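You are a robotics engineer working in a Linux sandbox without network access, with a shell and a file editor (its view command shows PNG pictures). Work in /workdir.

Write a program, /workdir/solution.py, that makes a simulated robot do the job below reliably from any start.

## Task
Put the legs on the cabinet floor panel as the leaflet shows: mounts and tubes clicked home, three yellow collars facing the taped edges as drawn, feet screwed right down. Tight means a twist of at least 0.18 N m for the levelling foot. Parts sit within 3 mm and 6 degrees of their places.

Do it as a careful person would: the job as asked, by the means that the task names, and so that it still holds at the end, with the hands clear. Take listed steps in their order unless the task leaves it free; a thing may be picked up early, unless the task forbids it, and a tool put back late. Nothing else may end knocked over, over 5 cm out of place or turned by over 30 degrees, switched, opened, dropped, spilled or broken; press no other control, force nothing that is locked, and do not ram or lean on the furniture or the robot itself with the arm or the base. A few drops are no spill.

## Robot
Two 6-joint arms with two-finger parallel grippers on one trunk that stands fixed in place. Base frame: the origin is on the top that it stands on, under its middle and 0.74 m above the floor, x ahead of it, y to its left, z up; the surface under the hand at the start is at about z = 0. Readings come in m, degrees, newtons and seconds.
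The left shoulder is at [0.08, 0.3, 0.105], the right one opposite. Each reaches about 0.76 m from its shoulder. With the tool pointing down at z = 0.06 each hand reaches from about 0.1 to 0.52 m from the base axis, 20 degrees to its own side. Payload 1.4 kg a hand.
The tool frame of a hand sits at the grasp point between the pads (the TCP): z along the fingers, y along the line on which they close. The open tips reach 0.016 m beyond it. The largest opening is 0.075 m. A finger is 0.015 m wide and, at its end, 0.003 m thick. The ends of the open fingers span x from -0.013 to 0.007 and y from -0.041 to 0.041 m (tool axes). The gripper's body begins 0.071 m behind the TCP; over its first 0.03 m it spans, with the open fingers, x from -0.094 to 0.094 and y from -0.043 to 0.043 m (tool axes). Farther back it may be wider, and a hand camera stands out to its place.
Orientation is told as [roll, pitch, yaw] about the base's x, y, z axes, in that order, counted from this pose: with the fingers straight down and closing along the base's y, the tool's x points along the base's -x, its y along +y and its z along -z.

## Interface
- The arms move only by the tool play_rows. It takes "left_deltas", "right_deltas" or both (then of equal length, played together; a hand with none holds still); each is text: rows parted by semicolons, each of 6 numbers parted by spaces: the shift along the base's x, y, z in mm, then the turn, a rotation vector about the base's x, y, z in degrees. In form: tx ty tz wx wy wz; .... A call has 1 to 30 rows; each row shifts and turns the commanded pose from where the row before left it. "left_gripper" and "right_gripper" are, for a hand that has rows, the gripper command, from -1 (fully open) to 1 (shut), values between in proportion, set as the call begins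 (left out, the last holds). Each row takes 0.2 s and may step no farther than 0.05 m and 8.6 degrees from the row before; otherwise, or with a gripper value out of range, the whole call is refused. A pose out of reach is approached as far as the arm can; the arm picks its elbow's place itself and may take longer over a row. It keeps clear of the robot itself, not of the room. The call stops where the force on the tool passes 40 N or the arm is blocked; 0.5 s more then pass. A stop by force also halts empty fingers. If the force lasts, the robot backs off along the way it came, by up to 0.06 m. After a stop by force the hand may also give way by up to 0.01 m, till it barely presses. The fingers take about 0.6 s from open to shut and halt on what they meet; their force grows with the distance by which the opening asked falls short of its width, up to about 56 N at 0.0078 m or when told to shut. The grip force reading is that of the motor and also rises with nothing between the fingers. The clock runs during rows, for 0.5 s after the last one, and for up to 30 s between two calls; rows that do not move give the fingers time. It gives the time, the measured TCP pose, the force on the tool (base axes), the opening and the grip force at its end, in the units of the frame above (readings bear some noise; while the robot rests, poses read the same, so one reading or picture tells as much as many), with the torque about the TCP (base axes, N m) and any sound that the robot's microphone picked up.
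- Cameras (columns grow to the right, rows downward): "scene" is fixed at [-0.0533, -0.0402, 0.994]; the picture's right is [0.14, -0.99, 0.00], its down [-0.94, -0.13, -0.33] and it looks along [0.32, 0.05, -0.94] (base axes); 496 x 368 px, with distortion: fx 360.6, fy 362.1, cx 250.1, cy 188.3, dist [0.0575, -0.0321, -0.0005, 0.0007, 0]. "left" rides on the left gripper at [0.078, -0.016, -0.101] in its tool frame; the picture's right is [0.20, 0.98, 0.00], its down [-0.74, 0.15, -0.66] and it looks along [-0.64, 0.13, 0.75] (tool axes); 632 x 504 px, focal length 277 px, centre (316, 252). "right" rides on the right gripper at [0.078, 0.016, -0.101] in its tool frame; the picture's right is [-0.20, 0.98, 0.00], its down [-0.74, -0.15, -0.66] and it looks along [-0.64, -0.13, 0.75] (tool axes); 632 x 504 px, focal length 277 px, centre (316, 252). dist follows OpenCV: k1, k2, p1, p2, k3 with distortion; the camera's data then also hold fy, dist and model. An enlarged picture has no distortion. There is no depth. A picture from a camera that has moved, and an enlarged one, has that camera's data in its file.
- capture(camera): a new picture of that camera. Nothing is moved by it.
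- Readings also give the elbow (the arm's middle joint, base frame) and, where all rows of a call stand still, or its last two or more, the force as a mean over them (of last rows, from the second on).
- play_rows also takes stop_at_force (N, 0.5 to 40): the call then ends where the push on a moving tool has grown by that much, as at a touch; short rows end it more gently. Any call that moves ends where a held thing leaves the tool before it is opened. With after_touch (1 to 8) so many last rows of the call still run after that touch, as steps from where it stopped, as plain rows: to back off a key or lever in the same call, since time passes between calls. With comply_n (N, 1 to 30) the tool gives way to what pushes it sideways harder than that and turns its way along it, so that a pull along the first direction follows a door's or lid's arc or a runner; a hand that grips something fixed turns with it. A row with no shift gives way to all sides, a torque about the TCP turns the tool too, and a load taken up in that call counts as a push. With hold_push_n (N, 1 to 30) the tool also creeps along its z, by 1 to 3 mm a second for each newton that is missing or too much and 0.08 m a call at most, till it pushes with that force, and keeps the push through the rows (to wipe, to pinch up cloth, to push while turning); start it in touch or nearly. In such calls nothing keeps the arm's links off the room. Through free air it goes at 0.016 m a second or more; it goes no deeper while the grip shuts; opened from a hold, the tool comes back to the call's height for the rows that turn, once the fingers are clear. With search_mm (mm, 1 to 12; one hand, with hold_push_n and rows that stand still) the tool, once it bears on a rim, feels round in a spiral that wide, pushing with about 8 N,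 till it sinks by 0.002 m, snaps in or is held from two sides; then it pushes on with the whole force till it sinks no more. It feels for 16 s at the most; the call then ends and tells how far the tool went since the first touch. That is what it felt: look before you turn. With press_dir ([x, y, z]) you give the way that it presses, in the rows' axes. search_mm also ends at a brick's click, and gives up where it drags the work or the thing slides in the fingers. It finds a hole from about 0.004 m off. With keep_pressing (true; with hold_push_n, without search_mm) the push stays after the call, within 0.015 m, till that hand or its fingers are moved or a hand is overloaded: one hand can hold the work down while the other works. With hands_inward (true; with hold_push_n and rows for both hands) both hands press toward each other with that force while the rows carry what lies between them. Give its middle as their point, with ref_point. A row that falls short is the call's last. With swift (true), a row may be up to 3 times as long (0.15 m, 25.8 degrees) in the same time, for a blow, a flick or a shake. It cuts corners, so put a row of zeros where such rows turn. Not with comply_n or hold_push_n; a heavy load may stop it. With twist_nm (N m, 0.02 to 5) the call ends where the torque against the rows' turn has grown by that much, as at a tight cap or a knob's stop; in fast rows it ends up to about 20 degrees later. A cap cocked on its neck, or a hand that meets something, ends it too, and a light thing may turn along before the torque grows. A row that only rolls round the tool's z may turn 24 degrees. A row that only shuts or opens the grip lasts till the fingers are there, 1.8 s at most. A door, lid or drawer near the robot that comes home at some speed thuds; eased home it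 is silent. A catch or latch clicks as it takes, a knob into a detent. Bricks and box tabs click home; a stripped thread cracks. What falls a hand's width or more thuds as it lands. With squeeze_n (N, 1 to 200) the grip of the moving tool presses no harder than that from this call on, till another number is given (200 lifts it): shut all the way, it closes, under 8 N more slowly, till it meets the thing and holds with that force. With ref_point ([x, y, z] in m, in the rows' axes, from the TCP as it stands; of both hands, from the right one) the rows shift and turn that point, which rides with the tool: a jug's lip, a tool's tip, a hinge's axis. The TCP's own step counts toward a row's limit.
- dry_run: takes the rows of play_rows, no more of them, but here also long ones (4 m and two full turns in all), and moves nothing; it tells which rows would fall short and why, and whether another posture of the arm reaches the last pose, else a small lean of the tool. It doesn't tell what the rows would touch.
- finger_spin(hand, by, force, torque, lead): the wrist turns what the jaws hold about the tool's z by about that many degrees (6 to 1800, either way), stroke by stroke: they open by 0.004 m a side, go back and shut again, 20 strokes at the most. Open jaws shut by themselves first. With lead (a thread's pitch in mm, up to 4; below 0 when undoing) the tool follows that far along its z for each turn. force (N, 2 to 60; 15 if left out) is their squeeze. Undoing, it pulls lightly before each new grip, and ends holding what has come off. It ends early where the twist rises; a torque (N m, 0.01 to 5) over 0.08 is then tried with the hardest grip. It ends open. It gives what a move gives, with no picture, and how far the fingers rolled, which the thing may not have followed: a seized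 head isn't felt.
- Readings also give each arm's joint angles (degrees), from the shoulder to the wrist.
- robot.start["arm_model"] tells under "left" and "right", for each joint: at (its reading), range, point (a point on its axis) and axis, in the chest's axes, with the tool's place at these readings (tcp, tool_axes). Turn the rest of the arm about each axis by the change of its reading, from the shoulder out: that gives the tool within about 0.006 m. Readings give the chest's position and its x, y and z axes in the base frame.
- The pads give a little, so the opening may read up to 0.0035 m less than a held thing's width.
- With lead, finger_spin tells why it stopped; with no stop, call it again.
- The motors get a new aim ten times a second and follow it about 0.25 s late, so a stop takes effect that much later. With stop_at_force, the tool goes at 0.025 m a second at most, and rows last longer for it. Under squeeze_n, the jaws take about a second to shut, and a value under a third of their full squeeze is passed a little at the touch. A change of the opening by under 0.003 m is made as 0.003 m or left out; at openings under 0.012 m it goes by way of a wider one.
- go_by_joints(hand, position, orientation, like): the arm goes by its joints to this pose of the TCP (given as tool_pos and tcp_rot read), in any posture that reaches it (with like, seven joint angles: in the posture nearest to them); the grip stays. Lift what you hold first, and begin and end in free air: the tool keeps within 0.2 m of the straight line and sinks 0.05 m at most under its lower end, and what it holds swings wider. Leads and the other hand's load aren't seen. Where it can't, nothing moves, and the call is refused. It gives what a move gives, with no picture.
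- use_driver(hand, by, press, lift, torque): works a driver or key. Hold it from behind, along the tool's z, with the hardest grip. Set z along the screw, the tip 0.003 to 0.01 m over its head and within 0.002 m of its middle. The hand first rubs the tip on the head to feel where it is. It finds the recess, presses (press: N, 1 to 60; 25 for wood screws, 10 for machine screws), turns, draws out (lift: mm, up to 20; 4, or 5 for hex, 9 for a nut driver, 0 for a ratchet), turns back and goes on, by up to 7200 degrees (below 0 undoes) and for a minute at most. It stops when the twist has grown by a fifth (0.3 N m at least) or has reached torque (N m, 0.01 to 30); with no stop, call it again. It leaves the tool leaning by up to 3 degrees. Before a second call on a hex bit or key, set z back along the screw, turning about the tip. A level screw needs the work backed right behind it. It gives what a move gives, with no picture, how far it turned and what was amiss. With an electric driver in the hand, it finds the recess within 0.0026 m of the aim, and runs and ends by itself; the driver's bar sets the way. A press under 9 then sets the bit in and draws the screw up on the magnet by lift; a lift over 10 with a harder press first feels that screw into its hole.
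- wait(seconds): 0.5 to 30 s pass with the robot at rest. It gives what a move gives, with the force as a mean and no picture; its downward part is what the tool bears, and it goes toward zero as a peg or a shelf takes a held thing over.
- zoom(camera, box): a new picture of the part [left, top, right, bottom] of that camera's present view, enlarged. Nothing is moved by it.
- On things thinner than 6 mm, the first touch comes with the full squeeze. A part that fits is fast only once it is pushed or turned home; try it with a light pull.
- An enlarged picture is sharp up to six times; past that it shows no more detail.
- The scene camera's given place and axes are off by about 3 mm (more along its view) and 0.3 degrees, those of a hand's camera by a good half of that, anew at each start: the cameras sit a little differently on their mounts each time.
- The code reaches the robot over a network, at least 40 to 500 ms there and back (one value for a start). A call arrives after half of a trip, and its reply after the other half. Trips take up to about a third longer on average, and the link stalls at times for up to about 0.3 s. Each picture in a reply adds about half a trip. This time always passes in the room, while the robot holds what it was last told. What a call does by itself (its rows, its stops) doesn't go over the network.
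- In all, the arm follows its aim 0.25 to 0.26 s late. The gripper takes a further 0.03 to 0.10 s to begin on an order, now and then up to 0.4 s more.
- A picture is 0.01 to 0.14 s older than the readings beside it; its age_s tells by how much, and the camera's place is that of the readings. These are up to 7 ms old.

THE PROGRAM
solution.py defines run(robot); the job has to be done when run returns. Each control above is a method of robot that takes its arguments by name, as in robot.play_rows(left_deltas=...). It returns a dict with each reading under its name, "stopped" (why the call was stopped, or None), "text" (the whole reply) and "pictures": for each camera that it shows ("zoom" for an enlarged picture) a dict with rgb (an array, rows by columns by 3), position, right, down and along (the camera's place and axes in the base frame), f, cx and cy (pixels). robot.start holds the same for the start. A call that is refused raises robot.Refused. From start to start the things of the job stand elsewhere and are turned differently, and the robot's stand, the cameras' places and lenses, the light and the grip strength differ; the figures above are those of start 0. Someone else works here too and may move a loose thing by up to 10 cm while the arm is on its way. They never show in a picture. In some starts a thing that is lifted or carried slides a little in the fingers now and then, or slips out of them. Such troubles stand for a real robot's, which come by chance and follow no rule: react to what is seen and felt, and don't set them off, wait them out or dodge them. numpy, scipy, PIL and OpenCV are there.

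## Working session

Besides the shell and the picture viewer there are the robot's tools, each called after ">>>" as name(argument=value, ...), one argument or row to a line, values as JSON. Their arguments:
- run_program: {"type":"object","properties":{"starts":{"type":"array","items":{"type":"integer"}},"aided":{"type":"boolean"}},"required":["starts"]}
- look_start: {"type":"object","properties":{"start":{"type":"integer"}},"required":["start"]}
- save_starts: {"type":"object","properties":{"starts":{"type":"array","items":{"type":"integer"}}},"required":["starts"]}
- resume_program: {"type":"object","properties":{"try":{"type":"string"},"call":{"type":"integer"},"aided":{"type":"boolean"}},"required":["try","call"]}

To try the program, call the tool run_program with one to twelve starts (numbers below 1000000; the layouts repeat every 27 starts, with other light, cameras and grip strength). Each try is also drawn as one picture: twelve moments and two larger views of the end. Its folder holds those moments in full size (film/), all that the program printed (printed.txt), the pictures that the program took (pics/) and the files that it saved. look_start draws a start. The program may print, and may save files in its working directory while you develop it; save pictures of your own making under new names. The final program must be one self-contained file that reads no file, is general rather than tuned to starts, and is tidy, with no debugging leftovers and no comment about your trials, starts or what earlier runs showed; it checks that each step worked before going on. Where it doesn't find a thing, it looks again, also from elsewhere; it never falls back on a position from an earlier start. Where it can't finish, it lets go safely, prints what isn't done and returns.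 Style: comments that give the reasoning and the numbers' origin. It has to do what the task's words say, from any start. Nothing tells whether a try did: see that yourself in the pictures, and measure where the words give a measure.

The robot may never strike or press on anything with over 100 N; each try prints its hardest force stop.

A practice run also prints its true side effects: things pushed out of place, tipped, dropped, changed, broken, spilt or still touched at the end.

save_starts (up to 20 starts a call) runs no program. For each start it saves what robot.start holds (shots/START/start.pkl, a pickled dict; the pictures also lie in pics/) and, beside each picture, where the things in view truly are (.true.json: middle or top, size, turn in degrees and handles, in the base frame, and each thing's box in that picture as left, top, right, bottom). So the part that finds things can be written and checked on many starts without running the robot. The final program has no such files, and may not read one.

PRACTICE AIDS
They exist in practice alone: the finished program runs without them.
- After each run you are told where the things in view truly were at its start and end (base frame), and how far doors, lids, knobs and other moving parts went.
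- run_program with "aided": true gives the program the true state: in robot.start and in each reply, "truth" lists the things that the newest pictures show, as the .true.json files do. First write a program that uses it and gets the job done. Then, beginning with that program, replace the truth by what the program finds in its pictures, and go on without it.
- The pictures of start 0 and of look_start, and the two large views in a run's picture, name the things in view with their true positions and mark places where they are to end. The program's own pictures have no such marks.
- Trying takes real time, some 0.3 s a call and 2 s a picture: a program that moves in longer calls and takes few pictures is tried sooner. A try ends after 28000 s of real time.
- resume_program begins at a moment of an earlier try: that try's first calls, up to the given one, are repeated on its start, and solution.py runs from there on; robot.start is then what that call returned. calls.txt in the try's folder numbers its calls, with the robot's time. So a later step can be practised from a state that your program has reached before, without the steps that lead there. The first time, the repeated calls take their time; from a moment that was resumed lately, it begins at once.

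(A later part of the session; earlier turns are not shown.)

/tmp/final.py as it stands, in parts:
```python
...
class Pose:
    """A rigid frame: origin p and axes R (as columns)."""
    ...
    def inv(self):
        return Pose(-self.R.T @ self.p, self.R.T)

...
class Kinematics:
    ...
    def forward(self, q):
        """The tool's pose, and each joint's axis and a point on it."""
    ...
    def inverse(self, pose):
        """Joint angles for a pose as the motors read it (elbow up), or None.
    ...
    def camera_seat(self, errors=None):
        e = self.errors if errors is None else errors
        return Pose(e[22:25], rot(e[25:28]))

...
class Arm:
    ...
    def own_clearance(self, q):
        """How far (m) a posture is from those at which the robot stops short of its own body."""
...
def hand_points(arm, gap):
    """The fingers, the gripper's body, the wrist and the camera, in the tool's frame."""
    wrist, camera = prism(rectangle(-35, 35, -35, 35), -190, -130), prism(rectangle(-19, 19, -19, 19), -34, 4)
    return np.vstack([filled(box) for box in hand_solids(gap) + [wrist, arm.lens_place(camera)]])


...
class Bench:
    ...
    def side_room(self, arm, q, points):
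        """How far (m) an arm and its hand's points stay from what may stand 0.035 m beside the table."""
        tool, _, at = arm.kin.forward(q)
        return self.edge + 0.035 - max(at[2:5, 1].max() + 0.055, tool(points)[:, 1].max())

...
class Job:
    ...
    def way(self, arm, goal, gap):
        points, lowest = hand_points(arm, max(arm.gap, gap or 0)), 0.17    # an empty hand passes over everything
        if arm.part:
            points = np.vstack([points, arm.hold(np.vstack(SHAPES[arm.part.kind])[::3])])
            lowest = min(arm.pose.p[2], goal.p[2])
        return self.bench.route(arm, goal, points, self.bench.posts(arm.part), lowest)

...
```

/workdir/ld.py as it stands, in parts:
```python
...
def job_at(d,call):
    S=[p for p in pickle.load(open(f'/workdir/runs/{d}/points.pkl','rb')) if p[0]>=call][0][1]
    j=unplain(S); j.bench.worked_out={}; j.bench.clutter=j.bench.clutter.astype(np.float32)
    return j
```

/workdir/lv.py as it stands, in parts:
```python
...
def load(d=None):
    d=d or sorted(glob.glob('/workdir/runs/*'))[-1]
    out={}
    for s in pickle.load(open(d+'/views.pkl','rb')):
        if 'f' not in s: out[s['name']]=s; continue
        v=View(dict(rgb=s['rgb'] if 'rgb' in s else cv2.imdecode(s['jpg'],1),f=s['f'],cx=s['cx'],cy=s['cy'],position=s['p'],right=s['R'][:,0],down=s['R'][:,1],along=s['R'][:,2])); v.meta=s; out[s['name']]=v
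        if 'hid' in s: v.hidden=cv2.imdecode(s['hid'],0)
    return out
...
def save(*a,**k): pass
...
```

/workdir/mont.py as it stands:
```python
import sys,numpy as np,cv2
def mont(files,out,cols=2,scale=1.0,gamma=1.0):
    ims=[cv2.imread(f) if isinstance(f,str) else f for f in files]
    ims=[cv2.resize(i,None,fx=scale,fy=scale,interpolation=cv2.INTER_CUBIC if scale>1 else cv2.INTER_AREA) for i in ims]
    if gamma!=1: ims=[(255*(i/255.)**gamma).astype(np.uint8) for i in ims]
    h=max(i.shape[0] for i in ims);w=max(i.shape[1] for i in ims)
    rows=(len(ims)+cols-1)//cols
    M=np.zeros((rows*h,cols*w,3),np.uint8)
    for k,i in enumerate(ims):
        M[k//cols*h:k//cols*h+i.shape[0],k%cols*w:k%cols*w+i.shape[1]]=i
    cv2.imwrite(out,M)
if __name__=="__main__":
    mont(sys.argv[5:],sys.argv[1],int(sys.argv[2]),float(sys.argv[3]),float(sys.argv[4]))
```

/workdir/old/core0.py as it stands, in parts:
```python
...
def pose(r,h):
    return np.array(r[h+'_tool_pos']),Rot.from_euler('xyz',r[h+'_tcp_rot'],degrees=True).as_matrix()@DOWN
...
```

```bash
cd /workdir && sed -n 380,710p dev/i_job.py; cat dev/x_dev.py; cat ld.py
```

```text
        if kind == "tube":    # above a collar
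            grasp = grasp.raised(0.01)
        self.last_leg, self.stance = leg, (arm.side, self.bench.pose_of(kind, leg) * grasp)
        self.aligned.discard(leg)
        self.travel(arm, (self.bench.pose_of(kind, leg) * grasp).raised(0.028), HANDLING[kind].opening)
        seen, share, _ = self.sight_fitted(arm, kind, leg)
        if share < 0.2:
            raise Trouble(f"a fitted {kind} isn't in its place")
        target = seen * self.bench.pose_of(kind, leg) * grasp
        arm.settle(target.raised(0.024), 0.0015)
        arm.line(target, 0.008)
        return arm, grasp, swing

    def take_hold(self, arm, kind, leg, grasp, squeeze=200):
        """Shut the fingers on a fitted part without pushing it sideways; returns a point on its axis.

        The picture is taken in the very posture of the grip, where the arm's errors cancel best."""
        pose = self.sight_fitted(arm, kind, leg)[0] * self.bench.pose_of(kind, leg) * grasp
        arm.settle(pose, 0.0025, 6, off_centre=0.0005)
        log('   aimed', 1000 * (arm.pose.p - pose.p) @ pose.R, np.degrees(pose.twist_to(arm.pose)[3:]))
        arm.grip(0, squeeze)
        log('   hold', 1000 * (arm.pose.p - pose.p) @ pose.R, arm.gap, arm.force)
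        if abs(arm.gap - HANDLING[kind].width) > 0.004:
            raise Trouble(f"the fingers missed a fitted {kind}")
        return pose.p

    def grip_foot(self, arm, leg, grasp, turn):
        """Turn the open fingers round a foot by some degrees from a grasp, grip it there and steady the leg."""
        grasp = flat_pose(0, 0, 0, turn) * grasp
        start = self.bench.pose_of("foot", leg) * grasp
        arm.orbit(arm.pose.p, wrap(start.yaw - arm.pose.yaw), arm.pose.p[2] - start.p[2])
        axis = self.take_hold(arm, "foot", leg, grasp, LIGHT if self.turned[leg] < FREE_TURN else FIRM)
        arm.bear(axis, STEADYING)
        return axis

    def turn_foot(self, arm, leg, axis, degrees, **options):
        """Screw a gripped foot in (or out, below 0); False if twist_nm ended it."""
        bench, yaw = self.bench, arm.pose.yaw
        free = arm.orbit(axis, -degrees, PITCH * degrees / 360, **options)
        turned = wrap(yaw - arm.pose.yaw - degrees) + degrees
        self.turned[leg] = max(self.turned[leg] + turned, 0.0)
        bench.fitted[leg]["foot"] = Pose().raised(np.clip(bench.height("foot", leg) - PITCH * turned / 360, 0, THREAD))
        log('      turn', round(turned, 1), round(self.turned[leg]), free, arm.force, arm.torque, 1000 * (arm.pose.p - axis), self.link.clicks)
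        return free

    def release_foot(self, arm):
        """Open as the push is taken off: sooner the hand would drop, later the leg would stand unsteadied."""
        arm.bear(arm.pose.p, 0.0, HANDLING["foot"].opening)

    def nearly_down(self, leg):
        """Whether, by the count of its turns, a foot is about to bind."""
        return FREE_TURN <= self.turned[leg] < FREE_TURN + 55

    def stroke(self, arm, leg, axis, room):
        """Turn a gripped foot by up to room degrees; True once it is tight.

        A stop by twist takes the steadying push off with a jerk, so the turns are counted and the
        last of them made in small steps. The stop only guards against a wrong count."""
        start, left = self.turned[leg], FREE_TURN - self.turned[leg]
        degrees = min(left + 5, room) if left > 0 else room
        if not self.nearly_down(leg) and not self.turn_foot(arm, leg, axis, degrees, twist_nm=0.24):
            room -= self.turned[leg] - start
            start = self.turned[leg] = FREE_TURN + 5
            arm.bear(axis, STEADYING)
        # The wrist adds 0.17 N m for each degree that the foot doesn't follow. Binding takes 0.3 N m
        # and the joints' friction up to 0.15, so a reading of 0.42 is well over the 0.18 asked for.
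        for _ in range(50):
            if not self.nearly_down(leg) or self.turned[leg] - start > room + 3:
                break
            self.turn_foot(arm, leg, axis, 1.3, squeeze_n=FIRM)
            log('      again', arm.torque[2], when=arm.torque[2] > 0.42)
            # One reading may be 0.1 N m off, so a high one is taken again at rest.
            if arm.torque[2] > 0.42 and arm.play([STILL]) and arm.torque[2] > 0.38:
                log('      tight', arm.torque[2])
                return True
        return False

    def screw(self, leg):
        """Screw a foot down by strokes round its axis, and tighten it."""
        arm, grasp, swing = self.reach_round("foot", leg, SWINGS)
        for _ in range(900 // swing):    # five turns
            tight = self.stroke(arm, leg, self.grip_foot(arm, leg, grasp, swing), 2 * swing)
            self.release_foot(arm)
            if self.link.clicks < self.clicks_due():
                self.bench.setbacks.append((*self.stance, 5.0))
                return
            if tight:
                self.sight_fitted(arm, "foot", leg)
                if self.bench.height("foot", leg) < 0.0025:
                    self.tight.add(leg)
                    if len(self.tight) == 4:    # work on one leg may have nudged another's collar
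                        self.aligned.clear()
                    return
                break
        self.unscrew(leg)
        raise Trouble("a foot didn't go right down")

    def unscrew(self, leg):
        """Screw a foot out and stand it on the table."""
        bench = self.bench
        arm, grasp, swing = self.reach_round("foot", leg, SWINGS)
        self.tight.discard(leg)
        if self.turned[leg] < 30:    # it won't turn back from the very start of its thread
            self.turn_foot(arm, leg, self.grip_foot(arm, leg, grasp, swing), 2 * swing, twist_nm=0.24)
            self.release_foot(arm)
        # Half a turn more than it went in makes sure that the thread is free.
        for _ in range(int((self.turned[leg] + 180) / (2 * swing)) + 1):
            self.turn_foot(arm, leg, self.grip_foot(arm, leg, grasp, -swing), -2 * swing, twist_nm=0.9)
            self.release_foot(arm)
        # Drawn out while it turns, it doesn't drag the leg along.
        axis = self.grip_foot(arm, leg, grasp, -swing)
        foot = Part("foot", arm.pose * (flat_pose(0, 0, 0, -swing) * grasp).inv())
        arm.bear(axis, 0.0)
        arm.hold = arm.pose.inv() * foot.pose
        arm.orbit(axis, 2 * swing, -0.024)
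        arm.part, foot.pose = foot, arm.pose * arm.hold
        del bench.fitted[leg]["foot"]
        bench.loose.append(foot)
        self.put_back(arm)

    def press_leg(self, leg):
        """Press a leg home again. Through a foot the catch doesn't take, so that comes off first."""
        fitted = self.bench.fitted[leg]
        if "foot" in fitted:
            self.unscrew(leg)
        kind = "tube" if "tube" in fitted else "mount"
        arm, grasp, _ = self.reach_round(kind, leg)
        arm.press(self.take_hold(arm, kind, leg, grasp), lambda: self.link.clicks >= self.clicks_due())
        arm.grip(HANDLING[kind].opening)
        for name in fitted:
            fitted[name] = Pose(R=fitted[name].R)

    def secure(self):
        """Press legs until as many catches have been heard to take as there are."""
        for leg in sorted(range(4), key=lambda leg: (leg != self.last_leg, "foot" in self.bench.fitted[leg])):
            if self.link.clicks < self.clicks_due() and self.bench.fitted[leg]:
                self.press_leg(leg)
        if self.link.clicks < self.clicks_due():
            self.doubts.add("a mount or tube wasn't heard to click home")
        self.link.clicks = self.clicks_due()

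    def collar_error(self, leg):
        """Look at a collar from up to three sides; the degrees by which it is turned from its place.

        Its plate shows that best, to about a degree, when it is seen 40 degrees aslant."""
        bench, errors = self.bench, []
        seat = bench.seat("collar", leg)

        def effort(arm, side):
            return norm(seat.p - arm.kin.base) + abs(wrap(arm.azimuth(seat.p) - seat.yaw - 40 * side)) / 200

        stations = [(arm, tool_pose(seat.p * [1, 1, 0] + about_z(azimuth) @ [-0.03, 0, 0.18], azimuth, 20))
                    for arm, side in sorted(itertools.product(self.arms, (1, -1)), key=lambda pair: effort(*pair))
                    for azimuth in seat.yaw + side * np.array([40, 25, 55])]
        for arm in self.visit(stations, 3 + 2 * self.repeats):
            _, share, error = self.sight_fitted(arm, "collar", leg)
            if share > 0.55:
                errors.append(error)
                if abs(errors[0]) < 2:
                    break
        if not errors:
            raise Trouble("a fitted collar can't be made out")
        return sorted(errors, key=abs)[(len(errors) - 1) // 2]

    def align(self, leg):
        """See that a collar is down and faces its edge, and set it right if it doesn't.

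        Of the 6 degrees allowed, 2 go to the measurement; less still before the foot is in the way."""
        bench, error = self.bench, self.collar_error(leg)
        bench.fitted[leg]["collar"] = flat_pose(0, 0, bench.height("collar", leg), error)
        log('   collar', leg, round(error, 1), round(1000 * bench.height("collar", leg), 1))
        if abs(error) < (4 if "foot" in bench.fitted[leg] else 3) and bench.height("collar", leg) < 0.002:
            self.aligned.add(leg)
            return
        if "foot" in bench.fitted[leg]:
            self.unscrew(leg)
        arm, grasp, _ = self.reach_round("collar", leg)
        axis, turn = self.take_hold(arm, "collar", leg, grasp, 20), -np.clip(error, -30, 30)
        arm.press(axis, lambda: arm.force[2] > 5)
        arm.orbit(axis, turn)
        arm.grip(HANDLING["collar"].opening)
        bench.fitted[leg]["collar"] = flat_pose(0, 0, 0, error + turn)

    # The order of the work

    def carry(self, kind):
        """Fit a part of a kind, or else bring one to where it can be fitted from."""
        for _ in range(MOST_PLANS):
            move = self.bench.next_move(self.arms, kind)
            if move is None or (self.gets_to(move.arm, move.part.pose * move.grasp, HOVER)
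                                and self.gets_to(move.arm, move.goal * move.grasp, HANDLING[kind].entry + 0.012)):
                break
            move = None
        if move is None:
            raise Trouble(f"there is no {kind} within reach")
        log('MOVE', kind, move.leg, move.arm.side, round(move.cost, 1), 1000 * move.part.pose.p, 'lean', round(np.degrees(np.arccos(-move.grasp.R[2, 2]))), 't', move.arm.reply['time'], 'plans', _, move.part.lie, 'goal', 1000 * move.goal.p, round(move.goal.tilt))
        self.stance = (move.arm.side, move.part.pose * move.grasp)
        self.travel(move.arm, self.stance[1].raised(HOVER), opening_for(move.part))
        if self.link.clicks < self.clicks_due():    # a catch let go as the hand left it, and that comes first
            return
        self.pick(move.arm, move.part, move.grasp)
        if move.leg is None:
            self.set_down(move.arm, move.goal)
        else:
            self.fit(move.arm, move.leg, move.goal)
        if move.part.fallen:
            self.survey()

    def wanting(self):
        """What is still to be done, in the leaflet's order: (what is wrong, the remedy, its arguments)."""
        bench = self.bench
        jobs = [("a catch is open", self.secure, ())] if self.link.clicks < self.clicks_due() else []
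        for kind in HANDLING:
            if kind == "foot":
                jobs += [("a foot isn't tight", self.screw, (leg,)) for leg in range(4)
                         if "foot" in bench.fitted[leg] and leg not in self.tight]
                jobs += [("a collar isn't checked", self.align, (leg,)) for leg in COLLAR_YAWS
                         if "collar" in bench.fitted[leg] and leg not in self.aligned]
            jobs += [(f"a {kind} isn't fitted", self.carry, (kind,)) for _ in bench.open_legs(kind)]
        return jobs

    def put_back(self, arm):
        """Set the held part down as it lay before, wherever that is easiest."""
        part, bench = arm.part, self.bench
        self.take_turn(arm)
        points, posts = hand_points(arm, opening_for(part)), bench.posts(part)
        poses = bench.resting_poses(part, part.lie)
        if not poses:
            raise Trouble(f"there is no room for a {part.kind}")
        tools = [pose * arm.hold.inv() for pose in poses]
        costs = [bench.stance_cost(arm, tool, 0.025, points, posts) + bench.regret(arm, tool) for tool in tools]
        self.set_down(arm, poses[int(np.argmin(costs))])

    def free_hands(self):
        for arm in self.arms:
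            arm.bear(arm.pose.p, 0.0)
            if arm.part and arm.gap < HANDLING[arm.part.kind].width - 0.012:
                self.bench.loose.remove(arm.part)
                arm.part = None
            if not arm.part:
                arm.grip(arm.opening)
            self.park(arm)

    def recover(self):
        """Free the hands and look the table over again."""
        self.free_hands()
        self.find_panel_again()
        for arm in self.arms:
            if arm.part:
                self.put_back(arm)
        self.survey()

    def prepare(self):
        """Find the panel, learn the arms' errors from it, and find the parts."""
        for arm in self.arms:
            arm.kin.errors = arm.kin.ERROR_MEAN.copy()
            arm.note(arm.reply)
            if norm(arm.read.p - arm.kin.home.p) < 0.02:    # the hands start low among the parts
                arm.line(tool_pose(arm.pose.p + [-0.03, 0, 0.06], 0, 15))
            self.park(arm)
        self.find_panel()
        views = [view for arm in self.arms for view in self.calibrate(arm)]
        panel = self.bench.panel
        self.find_panel_again()
        if norm(self.bench.panel.p - panel.p) > 0.004:
            raise Trouble("the panel was moved")
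        self.bench.panel = panel
        self.survey(views)
        self.prepared = True

    def work(self):
        """Take the next wanting step until none is left; after a trouble, look again first."""
        shaken, troubles = False, []
        for _ in range(MOST_STEPS):
            checkpoint(self)
            self.stance = None
            try:
                if not self.prepared:
                    self.prepare()
                elif shaken:
                    self.recover()
                shaken = False
                if not self.wanting():
                    return
                _, remedy, arguments = self.wanting()[0]
                self.bench.worked_out.clear()
                remedy(*arguments)
                self.repeats = 0
            except Trouble as trouble:
                print(f"Looking again: {trouble}.")
                log('TROUBLE', trouble)
                if self.stance and not isinstance(trouble, Moved):
                    self.bench.setbacks.append((*self.stance, 15.0))
                shaken = True
                troubles.append((str(trouble), len(self.wanting())))
                self.repeats = troubles.count(troubles[-1])
                if len(troubles) > MOST_TROUBLES or self.repeats > MOST_REPEATS:
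                    return

    def finish(self):
        """Put down what is held, take the hands clear and tell how the job stands."""
        for arm in self.arms:
            for _ in range(2):
                with contextlib.suppress(Trouble):
                    if arm.part:
                        self.put_back(arm)
            with contextlib.suppress(Trouble):
                if arm.part:    # no good place was found for it, so it goes onto whatever is below
                    arm.sink(0.25)
            with contextlib.suppress(Trouble):
                if arm.part:
                    self.let_go(arm)
                else:
                    arm.grip(arm.opening)
            with contextlib.suppress(Trouble):
                self.park(arm)
        faults = sorted(self.doubts | {fault for fault, _, _ in self.wanting()})
        if faults:
            print(f"Not done: {'; '.join(faults)}.")
        else:
            print("Done: four legs are clicked home, with their collars and tight feet.")


def run(robot):
    job = Job(robot)
    try:
        job.work()
    finally:
        job.finish()


import pickle,time,traceback,copy
LOG=open('log.txt','w')
np.set_printoptions(precision=2,suppress=True,linewidth=250)
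def log(*a,when=True): when and print(*[round(float(x),4) if isinstance(x,np.floating) else x for x in a],file=LOG,flush=True)
SAVED=[]; CALLS=[0]; POINTS=[]; RESUME=None
def save(name,view,fits=(),**k):
    name=f'{CALLS[0]}{name}'
    if view is None: SAVED.append(dict(name=name,**k)); return
    SAVED.append(dict(name=name,jpg=cv2.imencode('.png',view.rgb)[1],hid=cv2.imencode('.png',view.hidden)[1],f=view.f,cx=view.centre[0],cy=view.centre[1],p=view.pose.p,R=view.pose.R,gp=view.given.p,gR=view.given.R,fits=[(s,P.p,P.R) for s,P in fits],**k))
def save_all(name,views):
    for i,v in enumerate(views): save(f'{name}{i}',v)
def plain(x):
    if isinstance(x,(Pose,Part,Bench,Kinematics,Arm,View,Job,Link)): return ('@',type(x).__name__,{k:plain(v) for k,v in vars(x).items() if k not in('robot','link','worked_out','reply','shades','masks')})
    if isinstance(x,list): return [plain(v) for v in x]
    if isinstance(x,tuple): return tuple(plain(v) for v in x)
    if isinstance(x,dict): return {k:plain(v) for k,v in x.items()}
    return copy.copy(x)
def unplain(x):
    if isinstance(x,tuple) and len(x)==3 and isinstance(x[0],str) and x[0]=='@':
        o=object.__new__(globals()[x[1]]); vars(o).update({k:unplain(v) for k,v in x[2].items()}); return o
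    if isinstance(x,list): return [unplain(v) for v in x]
    if isinstance(x,tuple): return tuple(unplain(v) for v in x)
    if isinstance(x,dict): return {k:unplain(v) for k,v in x.items()}
    return x
def checkpoint(job):
    log('@',CALLS[0],'cpu',round(time.process_time()),'real',round(time.time()-T0)); s=plain(job)
    for a in s[2]['arms']: a[2]['lens'][2]['rgb']=None; a[2]['lens'][2]['hidden']=None
    s[2]['bench'][2]['clutter']=s[2]['bench'][2]['clutter'].astype(np.float16)
    POINTS.append((CALLS[0],s,job.link.clicks)); pickle.dump(POINTS,open('points.pkl','wb'))
TRUE={}
def truth_log(truth):
    for t in truth:
        if 'panel' in t['name']: TRUE['panel']=flat_pose(*t['centre'][:2],0,t['yaw']+90)
    if 'panel' not in TRUE: return
    for t in truth:
        if t['name'] in('leg mount','leg tube','plinth collar','levelling foot'):
            P=TRUE['panel'].inv()*flat_pose(*t['centre'],t['yaw']+90)
            if 'collar' in t['name']: P=P.shifted(P.R[:,0]*.0067)
            for leg,at in enumerate(LEG_PLACES):
                if norm((P.p-at)[:2])<.004 and 'foot' not in t['name']:
                    now=np.r_[1000*(P.p-at),P.yaw]; k=(t['name'],leg)
                    if k not in TRUE or abs(wrap(now[3]-TRUE[k][3]))>.5: TRUE[k]=now; log('        true',CALLS[0],*k,now)
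class Counting:
    def __init__(s,r): s.r=r; s.start=r.start; s.Refused=r.Refused
    def __getattr__(s,n):
        def f(**k):
            r=getattr(s.r,n)(**k); CALLS[0]+=1
            if r.get('truth'): truth_log(r['truth'])
            for key in r:
                if key=='stopped' and r[key] or not(key.startswith(('left_','right_','chest')) or key in('taken','stopped','text','time','stops so far','pictures','truth','arm_model') or 'joints allow' in key or 'times; it' in key or 'stopped in row' in key or 'in reach' in key): log('   !',CALLS[0],key[:150],':',str(r[key])[:200])
            return r
        return f
T0=time.time(); plain_run=run
def run(robot):
    robot=Counting(robot)
    try:
        if RESUME is None: return plain_run(robot)
        n,s,clicks=[p for p in pickle.load(open(f'/workdir/runs/{RESUME[0]}/points.pkl','rb')) if p[0]==RESUME[1]][-1]
        job=unplain(s); job.link=Link(robot); job.link.clicks=clicks; [vars(job.bench).setdefault(*kv) for kv in dict(setbacks=[],edge=.4,worked_out={}).items()]; [vars(job).setdefault(*kv) for kv in dict(repeats=0,prepared=True,aligned=set(),doubts=set(),turned=[0.]*4,last_leg=0).items()]; CALLS[0]=n
        for a in job.arms:
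            if a.part: a.part=min(job.bench.loose,key=lambda p:norm(p.pose.p-a.part.pose.p))
        for a in job.arms: a.link=job.link; vars(a.kin).setdefault('jaws',Pose()); a.wound=0.; vars(a).setdefault('opening',.075); a.note(robot.wait(seconds=.5))
        resumed(job)
    except Exception: log(traceback.format_exc())
    finally: pickle.dump(SAVED,open('views.pkl','wb')); log('end',CALLS[0],'cpu',round(time.process_time()),'real',round(time.time()-T0))
def resumed(job): job.work(); job.finish()
from lv import *
exec(open('/workdir/dev/x_dev.py').read().split('def checkpoint')[0].split('def plain')[1].join(['def plain','']))
def job_at(d,call):
    S=[p for p in pickle.load(open(f'/workdir/runs/{d}/points.pkl','rb')) if p[0]>=call][0][1]
    j=unplain(S); j.bench.worked_out={}; j.bench.clutter=j.bench.clutter.astype(np.float32)
    return j
```

```bash
cd /workdir && grep -l "leant" runs/*/log.txt; grep -h "leant" runs/0[4-6]*/log.txt | head -30; ls runs/058_start111; sed -n 140,156p runs/058_start111/calls.txt | cut -c1-400; cat runs/058_start111/printed.txt | tail -30
```

```text
runs/034_start3/log.txt
runs/034_start6/log.txt
runs/036_start13/log.txt
runs/046_start3/log.txt
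runs/057_start40/log.txt
runs/058_start111/log.txt
   ! 147 the left forearm leant on something, up to 7 N : 
   ! 548 the left forearm leant on something, up to 8 N : 
   ! 551 the left forearm leant on something, up to 9 N : 
   ! 150 the left forearm leant on something, up to 9 N : 
calls.txt
film
film.png
log.txt
pics
points.pkl
printed.txt
solution.py
views.pkl
140 216.2 s play_rows
141 217.7 s play_rows
142 218.9 s play_rows
143 220.5 s play_rows
144 221.6 s play_rows
145 226.8 s dry_run
146 226.9 s dry_run
147 229.4 s play_rows
148 233.2 s play_rows
149 234.2 s play_rows
150 236.6 s play_rows
151 236.9 s capture
152 238.0 s play_rows
153 239.6 s play_rows
154 240.6 s play_rows
155 242.1 s play_rows
156 243.7 s play_rows
Done: four legs are clicked home, with their collars and tight feet.
```

```bash
cd /workdir && cat lv.py; grep -n -B14 -A6 "leant" runs/058_start111/log.txt | cut -c1-220; grep -n -B10 -A6 "leant" runs/057_start40/log.txt | cut -c1-220
```

```text
import pickle,glob,sys,os
for f in sorted(glob.glob(os.environ.get('DEV','/workdir/dev')+'/[a-j]_*.py')): exec(open(f).read())
from mont import mont
np.set_printoptions(precision=2,suppress=True,linewidth=170)
def load(d=None):
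    d=d or sorted(glob.glob('/workdir/runs/*'))[-1]
    out={}
    for s in pickle.load(open(d+'/views.pkl','rb')):
        if 'f' not in s: out[s['name']]=s; continue
        v=View(dict(rgb=s['rgb'] if 'rgb' in s else cv2.imdecode(s['jpg'],1),f=s['f'],cx=s['cx'],cy=s['cy'],position=s['p'],right=s['R'][:,0],down=s['R'][:,1],along=s['R'][:,2])); v.meta=s; out[s['name']]=v
        if 'hid' in s: v.hidden=cv2.imdecode(s['hid'],0)
    return out
def bgr(v,gamma=0.55,flip=False,name=True):
    im=(255*(v.rgb[:,:,::-1]/255.)**gamma).astype(np.uint8).copy()
    for solids,p,R in v.meta.get('fits',()):
        P=Pose(p,R)
        for u in v.project(P(outline(v,solids,P)[0])): cv2.circle(im,(int(u[0]*8),int(u[1]*8)),5,(0,0,255) if v.hidden[int(u[1]),int(u[0])]==0 else (255,120,0),-1,cv2.LINE_AA,3)
    if flip: im=im[::-1,::-1].copy()
    if name: cv2.putText(im,v.meta['name'],(5,22),0,.7,(0,0,255),2)
    return im
KINDS={'leg mount':'mount','leg tube':'tube','plinth collar':'collar','levelling foot':'foot'}
def truth_parts(truth,panel=None):
    T=[t for t in truth if 'panel' in t['name']][0]; tp=flat_pose(*T['centre'][:2],.018,T['yaw']+90)
    M=panel*tp.inv() if panel is not None else Pose(); out=[]
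    for t in truth:
        if t['name'] in KINDS:
            k=KINDS[t['name']]; P=flat_pose(*t['centre'][:2],t['foot_top_z'][0],t['yaw']+90)
            if k=='collar': P=P.shifted(P.R[:,0]*.0067)
            out.append((k,M*P))
    return M*tp,out
def survey_data(d):
    V=load(d); S=pickle.load(open(d+'/state.pkl','rb')); panel=Pose(*S['panel'])
    c=V['scene_close']; fix=match_holes(c,panel,.02)[0]*c.pose.inv()
    for n,v in V.items():
        if n.startswith('scene'): v.pose=fix*v.pose
        v.hidden=cover(v,v.meta['block'],3)
    return V,S,panel
def log(*a,**k): pass
def save(*a,**k): pass
if __name__=="__main__":
    V=load(sorted(glob.glob('/workdir/runs/'+sys.argv[1]+'*'))[-1]); pat=sys.argv[4] if len(sys.argv)>4 else ''
    mont([bgr(v,flip=v.rgb.shape[0]>400) for n,v in V.items() if isinstance(v,View) and re.search(pat,n)],'v/a.png',int(sys.argv[2]),float(sys.argv[3]))
61-MOVE mount 1 left 0.2 [310.78 244.58   0.06] lean 8 t 176.6 plans 0 (0, 0) goal [435.94 131.24   9.  ] 0
62-   loose 1.0 0.22 [ 0.52 -0.64  0.02] -0.0
63-   grip 0.0434 [0.4 1.  0.3] [-0.41 -0.27  1.18]
64-   held 0.96 0.17 [-0.76  0.15 -1.56] [-0.09 -0.11  0.17] y 0.08
65-   panel 1.0 0.28 [-0.87  0.77  0.33] -0.22
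66-   aim (0, 0) [-0.44  1.23 10.67]
67-   sunk 24 [0.61 1.1  0.88] [ 4.7 -2.   6.5]
68-      press 8 [ 0.8 -0.8 11.7] 42.9 1
69-      press 16 [-1.2  0.7 18.7] 42.2 1
70-   ! 142 heard : snap
71-      press 22 [-0.6  0.2 24. ] 40.9 2
72-   home 0.1 [-2.6  1.1  5.3] 2
73-@ 144 cpu 28 real 438
74-MOVE mount 3 left 0.9 [121.95 199.     0.32] lean 7 t 221.6 plans 0 (0, 0) goal [259.12 127.79   9.  ] 0
75:   ! 150 the left forearm leant on something, up to 9 N : 
76-   loose 0.99 0.22 [-0.33 -0.78  0.35] -0.0
77-   grip 0.0434 [ 0.1 -0.1  1.2] [-0.23  0.26  0.13]
78-   held 0.94 0.15 [-8.28 -0.89 -2.31] [  0.3  -17.91   4.16] y -0.01
79-   panel 0.97 0.76 [ 0.15 -0.41  0.48] 0.11
80-   aim (0, 0) [ 0.27  0.01 11.7 ]
81-   sunk 19 [-1.56 -0.26  1.83] [3.1 0.3 4.1]
317-   home -0.2 [ 2.1 -1.8  2.4] 8
318-@ 540 cpu 98 real 1539
319-   panel 0.94 1.43 [0.22 1.17 0.62] 0.0
320-   fitted collar 0 0.98 0.19 [ 0.02 -0.04 -0.64] 0.2
321-   collar 0 0.2 0.0
322-@ 544 cpu 98 real 1549
323-   panel 0.86 2.6 [0.02 0.31 0.17] 0.19
324-   fitted collar 2 0.99 0.19 [ 0.45  0.69 -0.83] 1.0
325-   collar 2 1.0 0.0
326-@ 546 cpu 98 real 1554
327:   ! 548 the left forearm leant on something, up to 8 N : 
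328-   panel 0.76 2.34 [ 1.42  0.18 -0.52] -0.25
329-   fitted collar 3 0.94 0.2 [-0.08 -0.55 -1.62] -0.4
330-   collar 3 -0.4 0.0
331-@ 549 cpu 99 real 1564
332-   ! 550 left hand would fall short : row 17 (row 17: the arm would meet the robot's body; short by 0.006 m and 0.0 degrees; no clear posture reaches the last pose from here; it does with the tool turned by [-19.0, 2
333:   ! 551 the left forearm leant on something, up to 9 N : 
334-MOVE foot 2 right 0.6 [ 316.17 -243.11   -1.32] lean 8 t 907.5 plans 1 (0, 0) goal [199.75 -33.   100.  ] 0
335-   loose 0.93 0.17 [ 0.16 -0.12 -0.09] 0.1
336-   grip 0.0526 [-0.5  0.   0.9] [-0.57  0.01  1.19]
337-   held 0.77 0.06 [-0.52  0.05 -1.83] [ 0.35 -0.13  1.89] y 0.1
338-   panel 0.88 2.38 [-0.79  0.1  -0.  ] 0.17
339-   aim (0, 0) [ 0.18  0.53 29.04]
```

```bash
cd /workdir && cat > t62.py <<'E'
from ld import *
import json
for d,call,name in (('058_start111',144,'151loose'),('046_start3',140,'148loose'),('057_start40',546,'549panel')):
    try:
        j=job_at(d,call)
    except Exception as e:
        print(d,e); continue
    V=load('runs/'+d); print(d,[n for n in V if n.startswith(name[:2])])
    if name not in V: continue
    v=V[name]; a=j.arms[0]
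    read=Pose(v.meta['gp'],v.meta['gR'])*a.lens_place.inv()
    q=a.kin.inverse(read); tool,ax,at=a.kin.forward(q)
    print(' q',np.degrees(q),'tool',tool.p,'edge',j.bench.edge); print(at*1000)
    print(' side_room',j.bench.side_room(a,q,hand_points(a,.062)),'own',a.own_clearance(q))
    print(' other arm',j.arms[1].pose.p)
E
python3 t62.py; python3 - <<'E'
import pickle
s=pickle.load(open('/workdir/shots/3/start.pkl','rb'))
print(s['arm_model']['left'])
E
ls shots; cat shots/3/*scene*.true.json | head -80
```

```text
058_start111 ['151loose']
 q [ 41.34 -17.48 131.87  74.58  87.24  24.82] tool [0.13 0.21 0.08] edge 0.4120000000000009
[[ 60.2  300.    63.9 ]
 [ 75.18 286.75 104.8 ]
 [ 15.68 339.18 356.59]
 [201.81 175.41 310.03]
 [222.45 157.23 230.77]
 [187.93 185.43 202.14]]
 side_room 0.052821299283089984 own 0.026758245902700636
 other arm [ 0.27 -0.33  0.23]
046_start3 ['148loose']
 q [ 41.64 -16.27 131.63  73.88  87.07  25.1 ] tool [0.13 0.2  0.08] edge 0.4080000000000009
[[ 60.   300.    64.1 ]
 [ 74.91 286.66 105.  ]
 [ 19.61 335.84 358.49]
 [204.24 171.74 307.71]
 [224.49 153.67 228.32]
 [189.95 182.06 199.9 ]]
 side_room 0.052158029722763455 own 0.030573447092502037
 other arm [ 0.27 -0.33  0.23]
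057_start40 ['544panel', '544fitted', '546panel', '546fitted', '549panel', '549fitted']
 q [ 49.02 -32.25 113.16  73.82  86.63  -2.69] tool [0.17 0.16 0.19] edge 0.4080000000000009
[[ 60.1  300.2   64.  ]
 [ 73.16 285.05 104.9 ]
 [-19.22 391.47 328.19]
 [133.21 216.04 426.16]
 [177.34 165.16 376.03]
 [162.24 179.39 327.4 ]]
 side_room -0.0034715009627964144 own 0.0360086261476483
 other arm [ 0.18 -0.05  0.18]
{'at': [0.4, 25.68, 0.0, 74.54, 81.88, 89.59, 0.41], 'range': [[-148.0, 173.0], [-88.0, 118.0], [0.0, 0.0], [2.0, 175.0], [-88.0, 88.0], [2.0, 178.0], [-118.0, 118.0]], 'point': [[0.06, 0.3, -0.0409], [0.08, 0.2998, 0.0], [0.08, 0.2998, 0.0], [0.1944, 0.299, 0.238], [0.4461, 0.2973, 0.2535], [0.4829, 0.297, 0.1781], [0.4421, 0.2971, 0.1443]], 'axis': [[0.0, 0.0, -1.0], [0.007, 1.0, 0.0], [0.0, 0.0, 0.0], [0.007, 1.0, 0.0], [0.007, 1.0, 0.0], [0.9993, -0.007, -0.0366], [0.0366, 0.0069, 0.9993]], 'slides': [False, False, False, False, False, False, False], 'tcp': [0.3934, 0.2962, 0.015], 'tool_axes': [[-0.9993, -0.0002, 0.0366], [-0.0005, 1.0, -0.0069], [-0.0366, -0.0069, -0.9993]]}
0
1
10
100
11
12
13
14
15
16
17
18
19
2
3
4
5
54
55
56
57
58
59
6
60
61
62
63
64
65
66
67
68
69
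7
70
71
72
73
8
81
82
83
84
85
86
87
88
89
9
90
91
92
93
94
95
96
97
98
99cat: 'shots/3/*scene*.true.json': No such file or directory
```

```bash
cd /workdir && ls shots/3 shots/3/*; ls runs/058_start111/film; python3 - <<'E'
import json,glob
for s in (3,6,13):
    for f in glob.glob(f'/workdir/shots/{s}/**/*scene*true.json',recursive=True):
        T=json.load(open(f))
        T=T if isinstance(T,list) else T.get('things',T)
        for t in T:
            if not any(k in t['name'] for k in ('leg ','collar','foot')): print(s,t)
E
```

```text
shots/3/start.pkl

shots/3:
pics
start.pkl

shots/3/pics:
000_left.json
000_left.png
000_left.true.json
000_right.json
000_right.png
000_right.true.json
000_scene.json
000_scene.png
000_scene.true.json
00_0s.png
01_50s.png
02_99s.png
03_161s.png
04_255s.png
05_397s.png
06_605s.png
07_796s.png
08_989s.png
09_1162s.png
10_1436s.png
11_1741s.png
3 {'name': 'cabinet floor panel', 'centre': [0.35, 0.036, 0.009], 'size': [0.264, 0.266, 0.018], 'yaw': -88.0, 'tilt': 0, 'foot_top_z': [0.0, 0.018], 'box': [184, 110, 283, 206]}
6 {'name': 'cabinet floor panel', 'centre': [0.304, 0.038, 0.009], 'size': [0.264, 0.266, 0.018], 'yaw': -94.0, 'tilt': 0, 'foot_top_z': [0.0, 0.018], 'box': [176, 125, 287, 235]}
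13 {'name': 'cabinet floor panel', 'centre': [0.282, 0.062, 0.009], 'size': [0.264, 0.266, 0.018], 'yaw': -90.0, 'tilt': 0, 'foot_top_z': [0.0, 0.018], 'box': [173, 145, 282, 253]}
```

View /workdir/runs/058_start111/film.png

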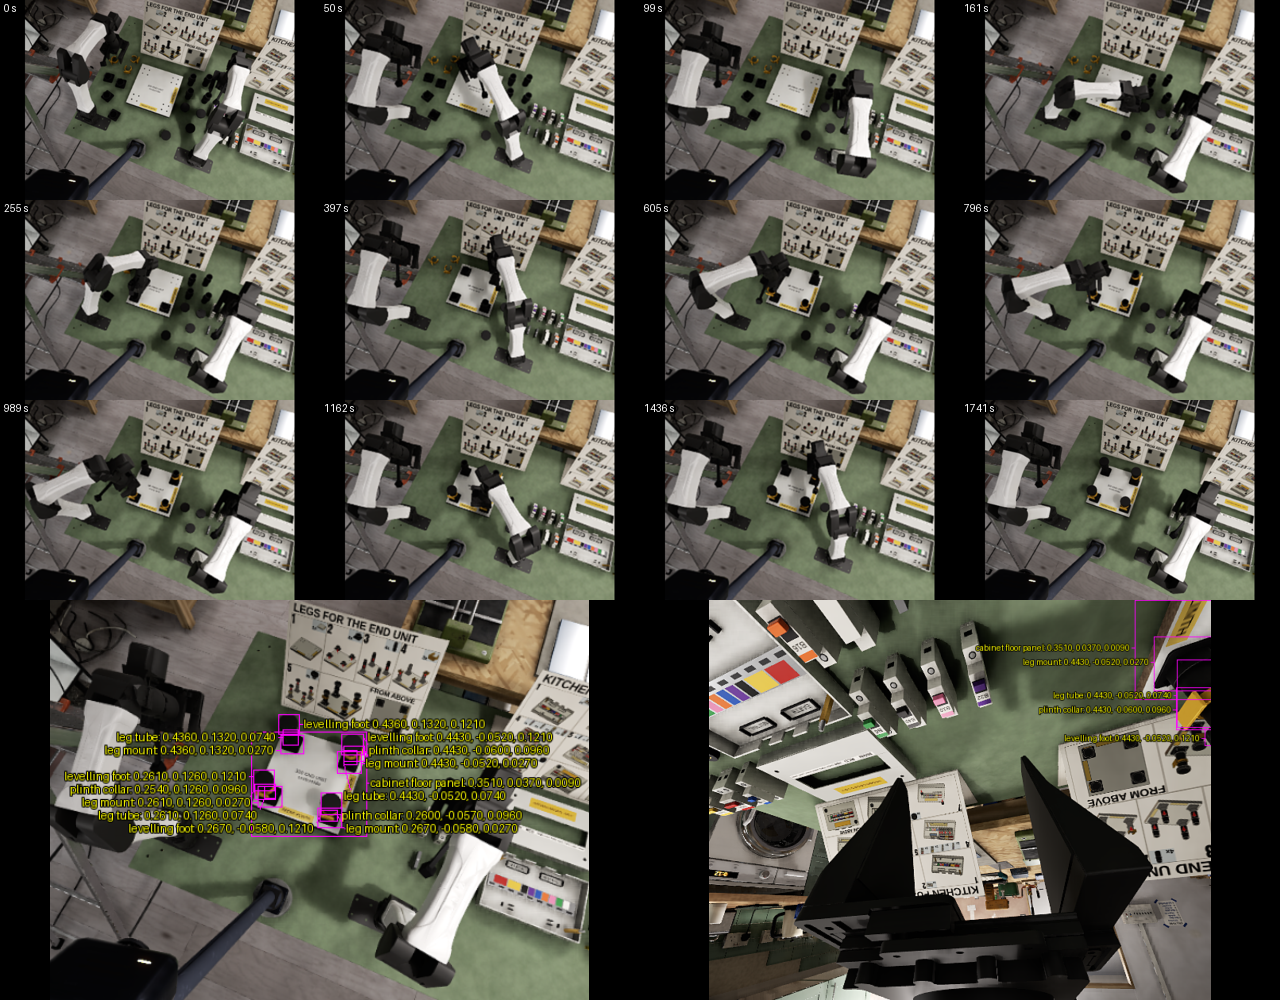

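```bash
cd /workdir && cat > t63.py <<'E'
from ld import *
for d,call,name in (('058_start111',144,'151loose'),('046_start3',140,'148loose')):
    j=job_at(d,call); V=load('runs/'+d); v=V[name]; a=j.arms[0]
    goal=Pose(v.meta['p'],v.meta['R'])*a.kin.camera_seat().inv()*a.lens_place.inv()
    r=j.way(a,goal,.062)
    print(d, a.pose.p)
    for nm,seg in zip('rise across fall'.split(),r):
        for q in seg:
            tool,ax,at=a.kin.forward(q)
            print(nm,np.degrees(q),1000*tool.p,'elbow',1000*at[2],'room',round(1000*j.bench.side_room(a,q,hand_points(a,.062))),'own',round(1000*a.own_clearance(q)))
E
python3 t63.py; grep -n "leant" runs/03[46]*/log.txt
```

```text
058_start111 [0.43 0.13 0.04]
rise [22.81 38.16 68.87 68.99 92.29 15.36] [435.58 136.76  55.  ] elbow [228.98 229.02 312.37] room 163 own 88
rise [22.78 38.08 64.45 73.48 92.29 15.33] [435.73 136.95  75.  ] elbow [228.75 229.23 312.6 ] room 163 own 77
rise [22.75 38.47 59.26 78.28 92.28 15.3 ] [435.87 137.14  95.  ] elbow [230.08 228.77 311.49] room 163 own 63
rise [22.72 39.46 53.02 83.54 92.28 15.27] [436.01 137.33 114.99] elbow [233.39 227.5  308.63] room 165 own 46
rise [22.66 36.75 52.8  83.46 92.2  15.26] [436.2  137.49 134.3 ] elbow [224.39 231.47 316.34] room 161 own 46
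rise [22.6  34.37 52.05 83.58 92.13 15.25] [436.42 137.64 153.61] elbow [216.22 235.08 322.72] room 157 own 45
rise [22.53 32.31 50.79 83.89 92.04 15.24] [436.68 137.77 172.92] elbow [209.   238.28 327.91] room 154 own 43
across [22.6  27.62 55.22 83.84 90.71 14.91] [418.57 140.89 185.04] elbow [191.64 245.31 338.71] room 147 own 47
across [22.66 22.93 59.65 83.79 89.38 14.58] [399.69 144.38 195.66] elbow [173.54 252.69 347.94] room 139 own 50
across [22.72 18.23 64.08 83.74 88.05 14.26] [380.16 148.2  204.74] elbow [154.82 260.38 355.53] room 132 own 53
across [22.79 13.54 68.51 83.69 86.72 13.93] [360.1  152.29 212.21] elbow [135.6  268.33 361.45] room 124 own 55
across [22.85  8.85 72.94 83.64 85.39 13.6 ] [339.66 156.61 218.05] elbow [116.02 276.48 365.64] room 116 own 57
across [22.92  4.15 77.37 83.59 84.06 13.27] [318.95 161.1  222.21] elbow [ 96.21 284.78 368.09] room 107 own 58
across [22.98 -0.54 81.8  83.54 82.73 12.94] [298.11 165.71 224.68] elbow [ 76.3  293.18 368.77] room 99 own 59
across [23.04 -5.23 86.23 83.5  81.41 12.62] [277.28 170.39 225.46] elbow [ 56.43 301.61 367.68] room 90 own 59
across [23.11 -9.93 90.65 83.45 80.08 12.29] [256.58 175.08 224.55] elbow [ 36.72 310.03 364.83] room 82 own 58
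across [ 23.17 -14.62  95.08  83.4   78.75  11.96] [236.15 179.72 221.98] elbow [ 17.31 318.36 360.23] room 74 own 57
across [ 23.24 -19.31  99.51  83.35  77.42  11.63] [216.11 184.27 217.76] elbow [ -1.67 326.57 353.92] room 65 own 55
across [ 23.3  -24.01 103.94  83.3   76.09  11.3 ] [196.6  188.67 211.95] elbow [-20.09 334.59 345.94] room 57 own 53
across [ 23.36 -28.7  108.37  83.25  74.76  10.97] [177.74 192.86 204.6 ] elbow [-37.83 342.36 336.34] room 50 own 49
across [ 23.43 -33.39 112.8   83.2   73.43  10.65] [159.64 196.79 195.76] elbow [-54.78 349.83 325.19] room 42 own 46
across [ 23.49 -38.09 117.23  83.15  72.1   10.32] [142.42 200.41 185.52] elbow [-70.82 356.95 312.56] room 35 own 41
across [ 23.56 -42.78 121.66  83.11  70.77   9.99] [126.19 203.67 173.95] elbow [-85.83 363.67 298.53] room 28 own 36
fall [ 32.5  -35.15 121.89  83.67  79.05  16.91] [126.57 205.43 155.88] elbow [-51.12 370.93 320.63] room 21 own 41
fall [ 36.97 -28.63 123.34  83.31  83.26  20.69] [126.82 206.15 137.6 ] elbow [-24.91 364.07 336.48] room 28 own 33
fall [ 40.2  -21.11 124.53  82.74  86.34  23.74] [127.11 206.49 119.44] elbow [  2.82 348.49 351.05] room 44 own 28
fall [ 41.14 -18.17 127.73  79.38  87.18  24.71] [127.06 206.4  100.06] elbow [ 13.25 341.02 355.61] room 51 own 26
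fall [ 41.24 -17.5  131.87  74.57  87.17  24.81] [126.81 206.23  80.05] elbow [ 15.54 339.16 356.56] room 53 own 27
runs/034_start3/log.txt:46:   ! 166 the left forearm leant on something, up to 12 N : 
runs/034_start3/log.txt:53:   ! 193 the left forearm leant on something, up to 17 N : 
runs/034_start3/log.txt:60:   ! 220 the left forearm leant on something, up to 55 N : 
runs/034_start3/log.txt:81:   ! 247 the left forearm leant on something, up to 17 N : 
runs/034_start3/log.txt:102:   ! 274 the left forearm leant on something, up to 19 N : 
runs/034_start3/log.txt:123:   ! 301 the left forearm leant on something, up to 19 N : 
runs/034_start3/log.txt:144:   ! 328 the left forearm leant on something, up to 22 N : 
runs/034_start3/log.txt:165:   ! 355 the left forearm leant on something, up to 45 N : 
runs/034_start3/log.txt:186:   ! 382 the left forearm leant on something, up to 22 N : 
runs/034_start3/log.txt:207:   ! 409 the left forearm leant on something, up to 45 N : 
runs/034_start3/log.txt:228:   ! 436 the left forearm leant on something, up to 55 N : 
runs/034_start3/log.txt:249:   ! 463 the left forearm leant on something, up to 19 N : 
runs/034_start3/log.txt:270:   ! 490 the left forearm leant on something, up to 45 N : 
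runs/034_start6/log.txt:51:   ! 167 the left forearm leant on something, up to 5 N : 
runs/036_start13/log.txt:200:   ! 501 the left forearm leant on something, up to 11 N : 
runs/036_start13/log.txt:203:   ! 503 the left forearm leant on something, up to 15 N : 
runs/036_start13/log.txt:309:   ! 659 the left forearm leant on something, up to 5 N : Traceback (most recent call last):
  File "/workdir/t63.py", line 5, in <module>
    r=j.way(a,goal,.062)
  File "<string>", line 49, in way
  File "<string>", line 113, in posts
  File "<string>", line 51, in posts_of
  File "<string>", line 35, in fallen
AttributeError: 'Part' object has no attribute 'lie'
```

```bash
cd /workdir && python3 - <<'E'
from PIL import Image
ims=[Image.open(f'shots/{s}/pics/000_scene.png').convert('RGB').resize((744,552),Image.LANCZOS) for s in (3,13,6,0)]
W=Image.new('RGB',(1488,1104))
for i,im in enumerate(ims): W.paste(im,(744*(i%2),552*(i//2)))
W.save('v/a.png')
E
```

```text
(no output)
```

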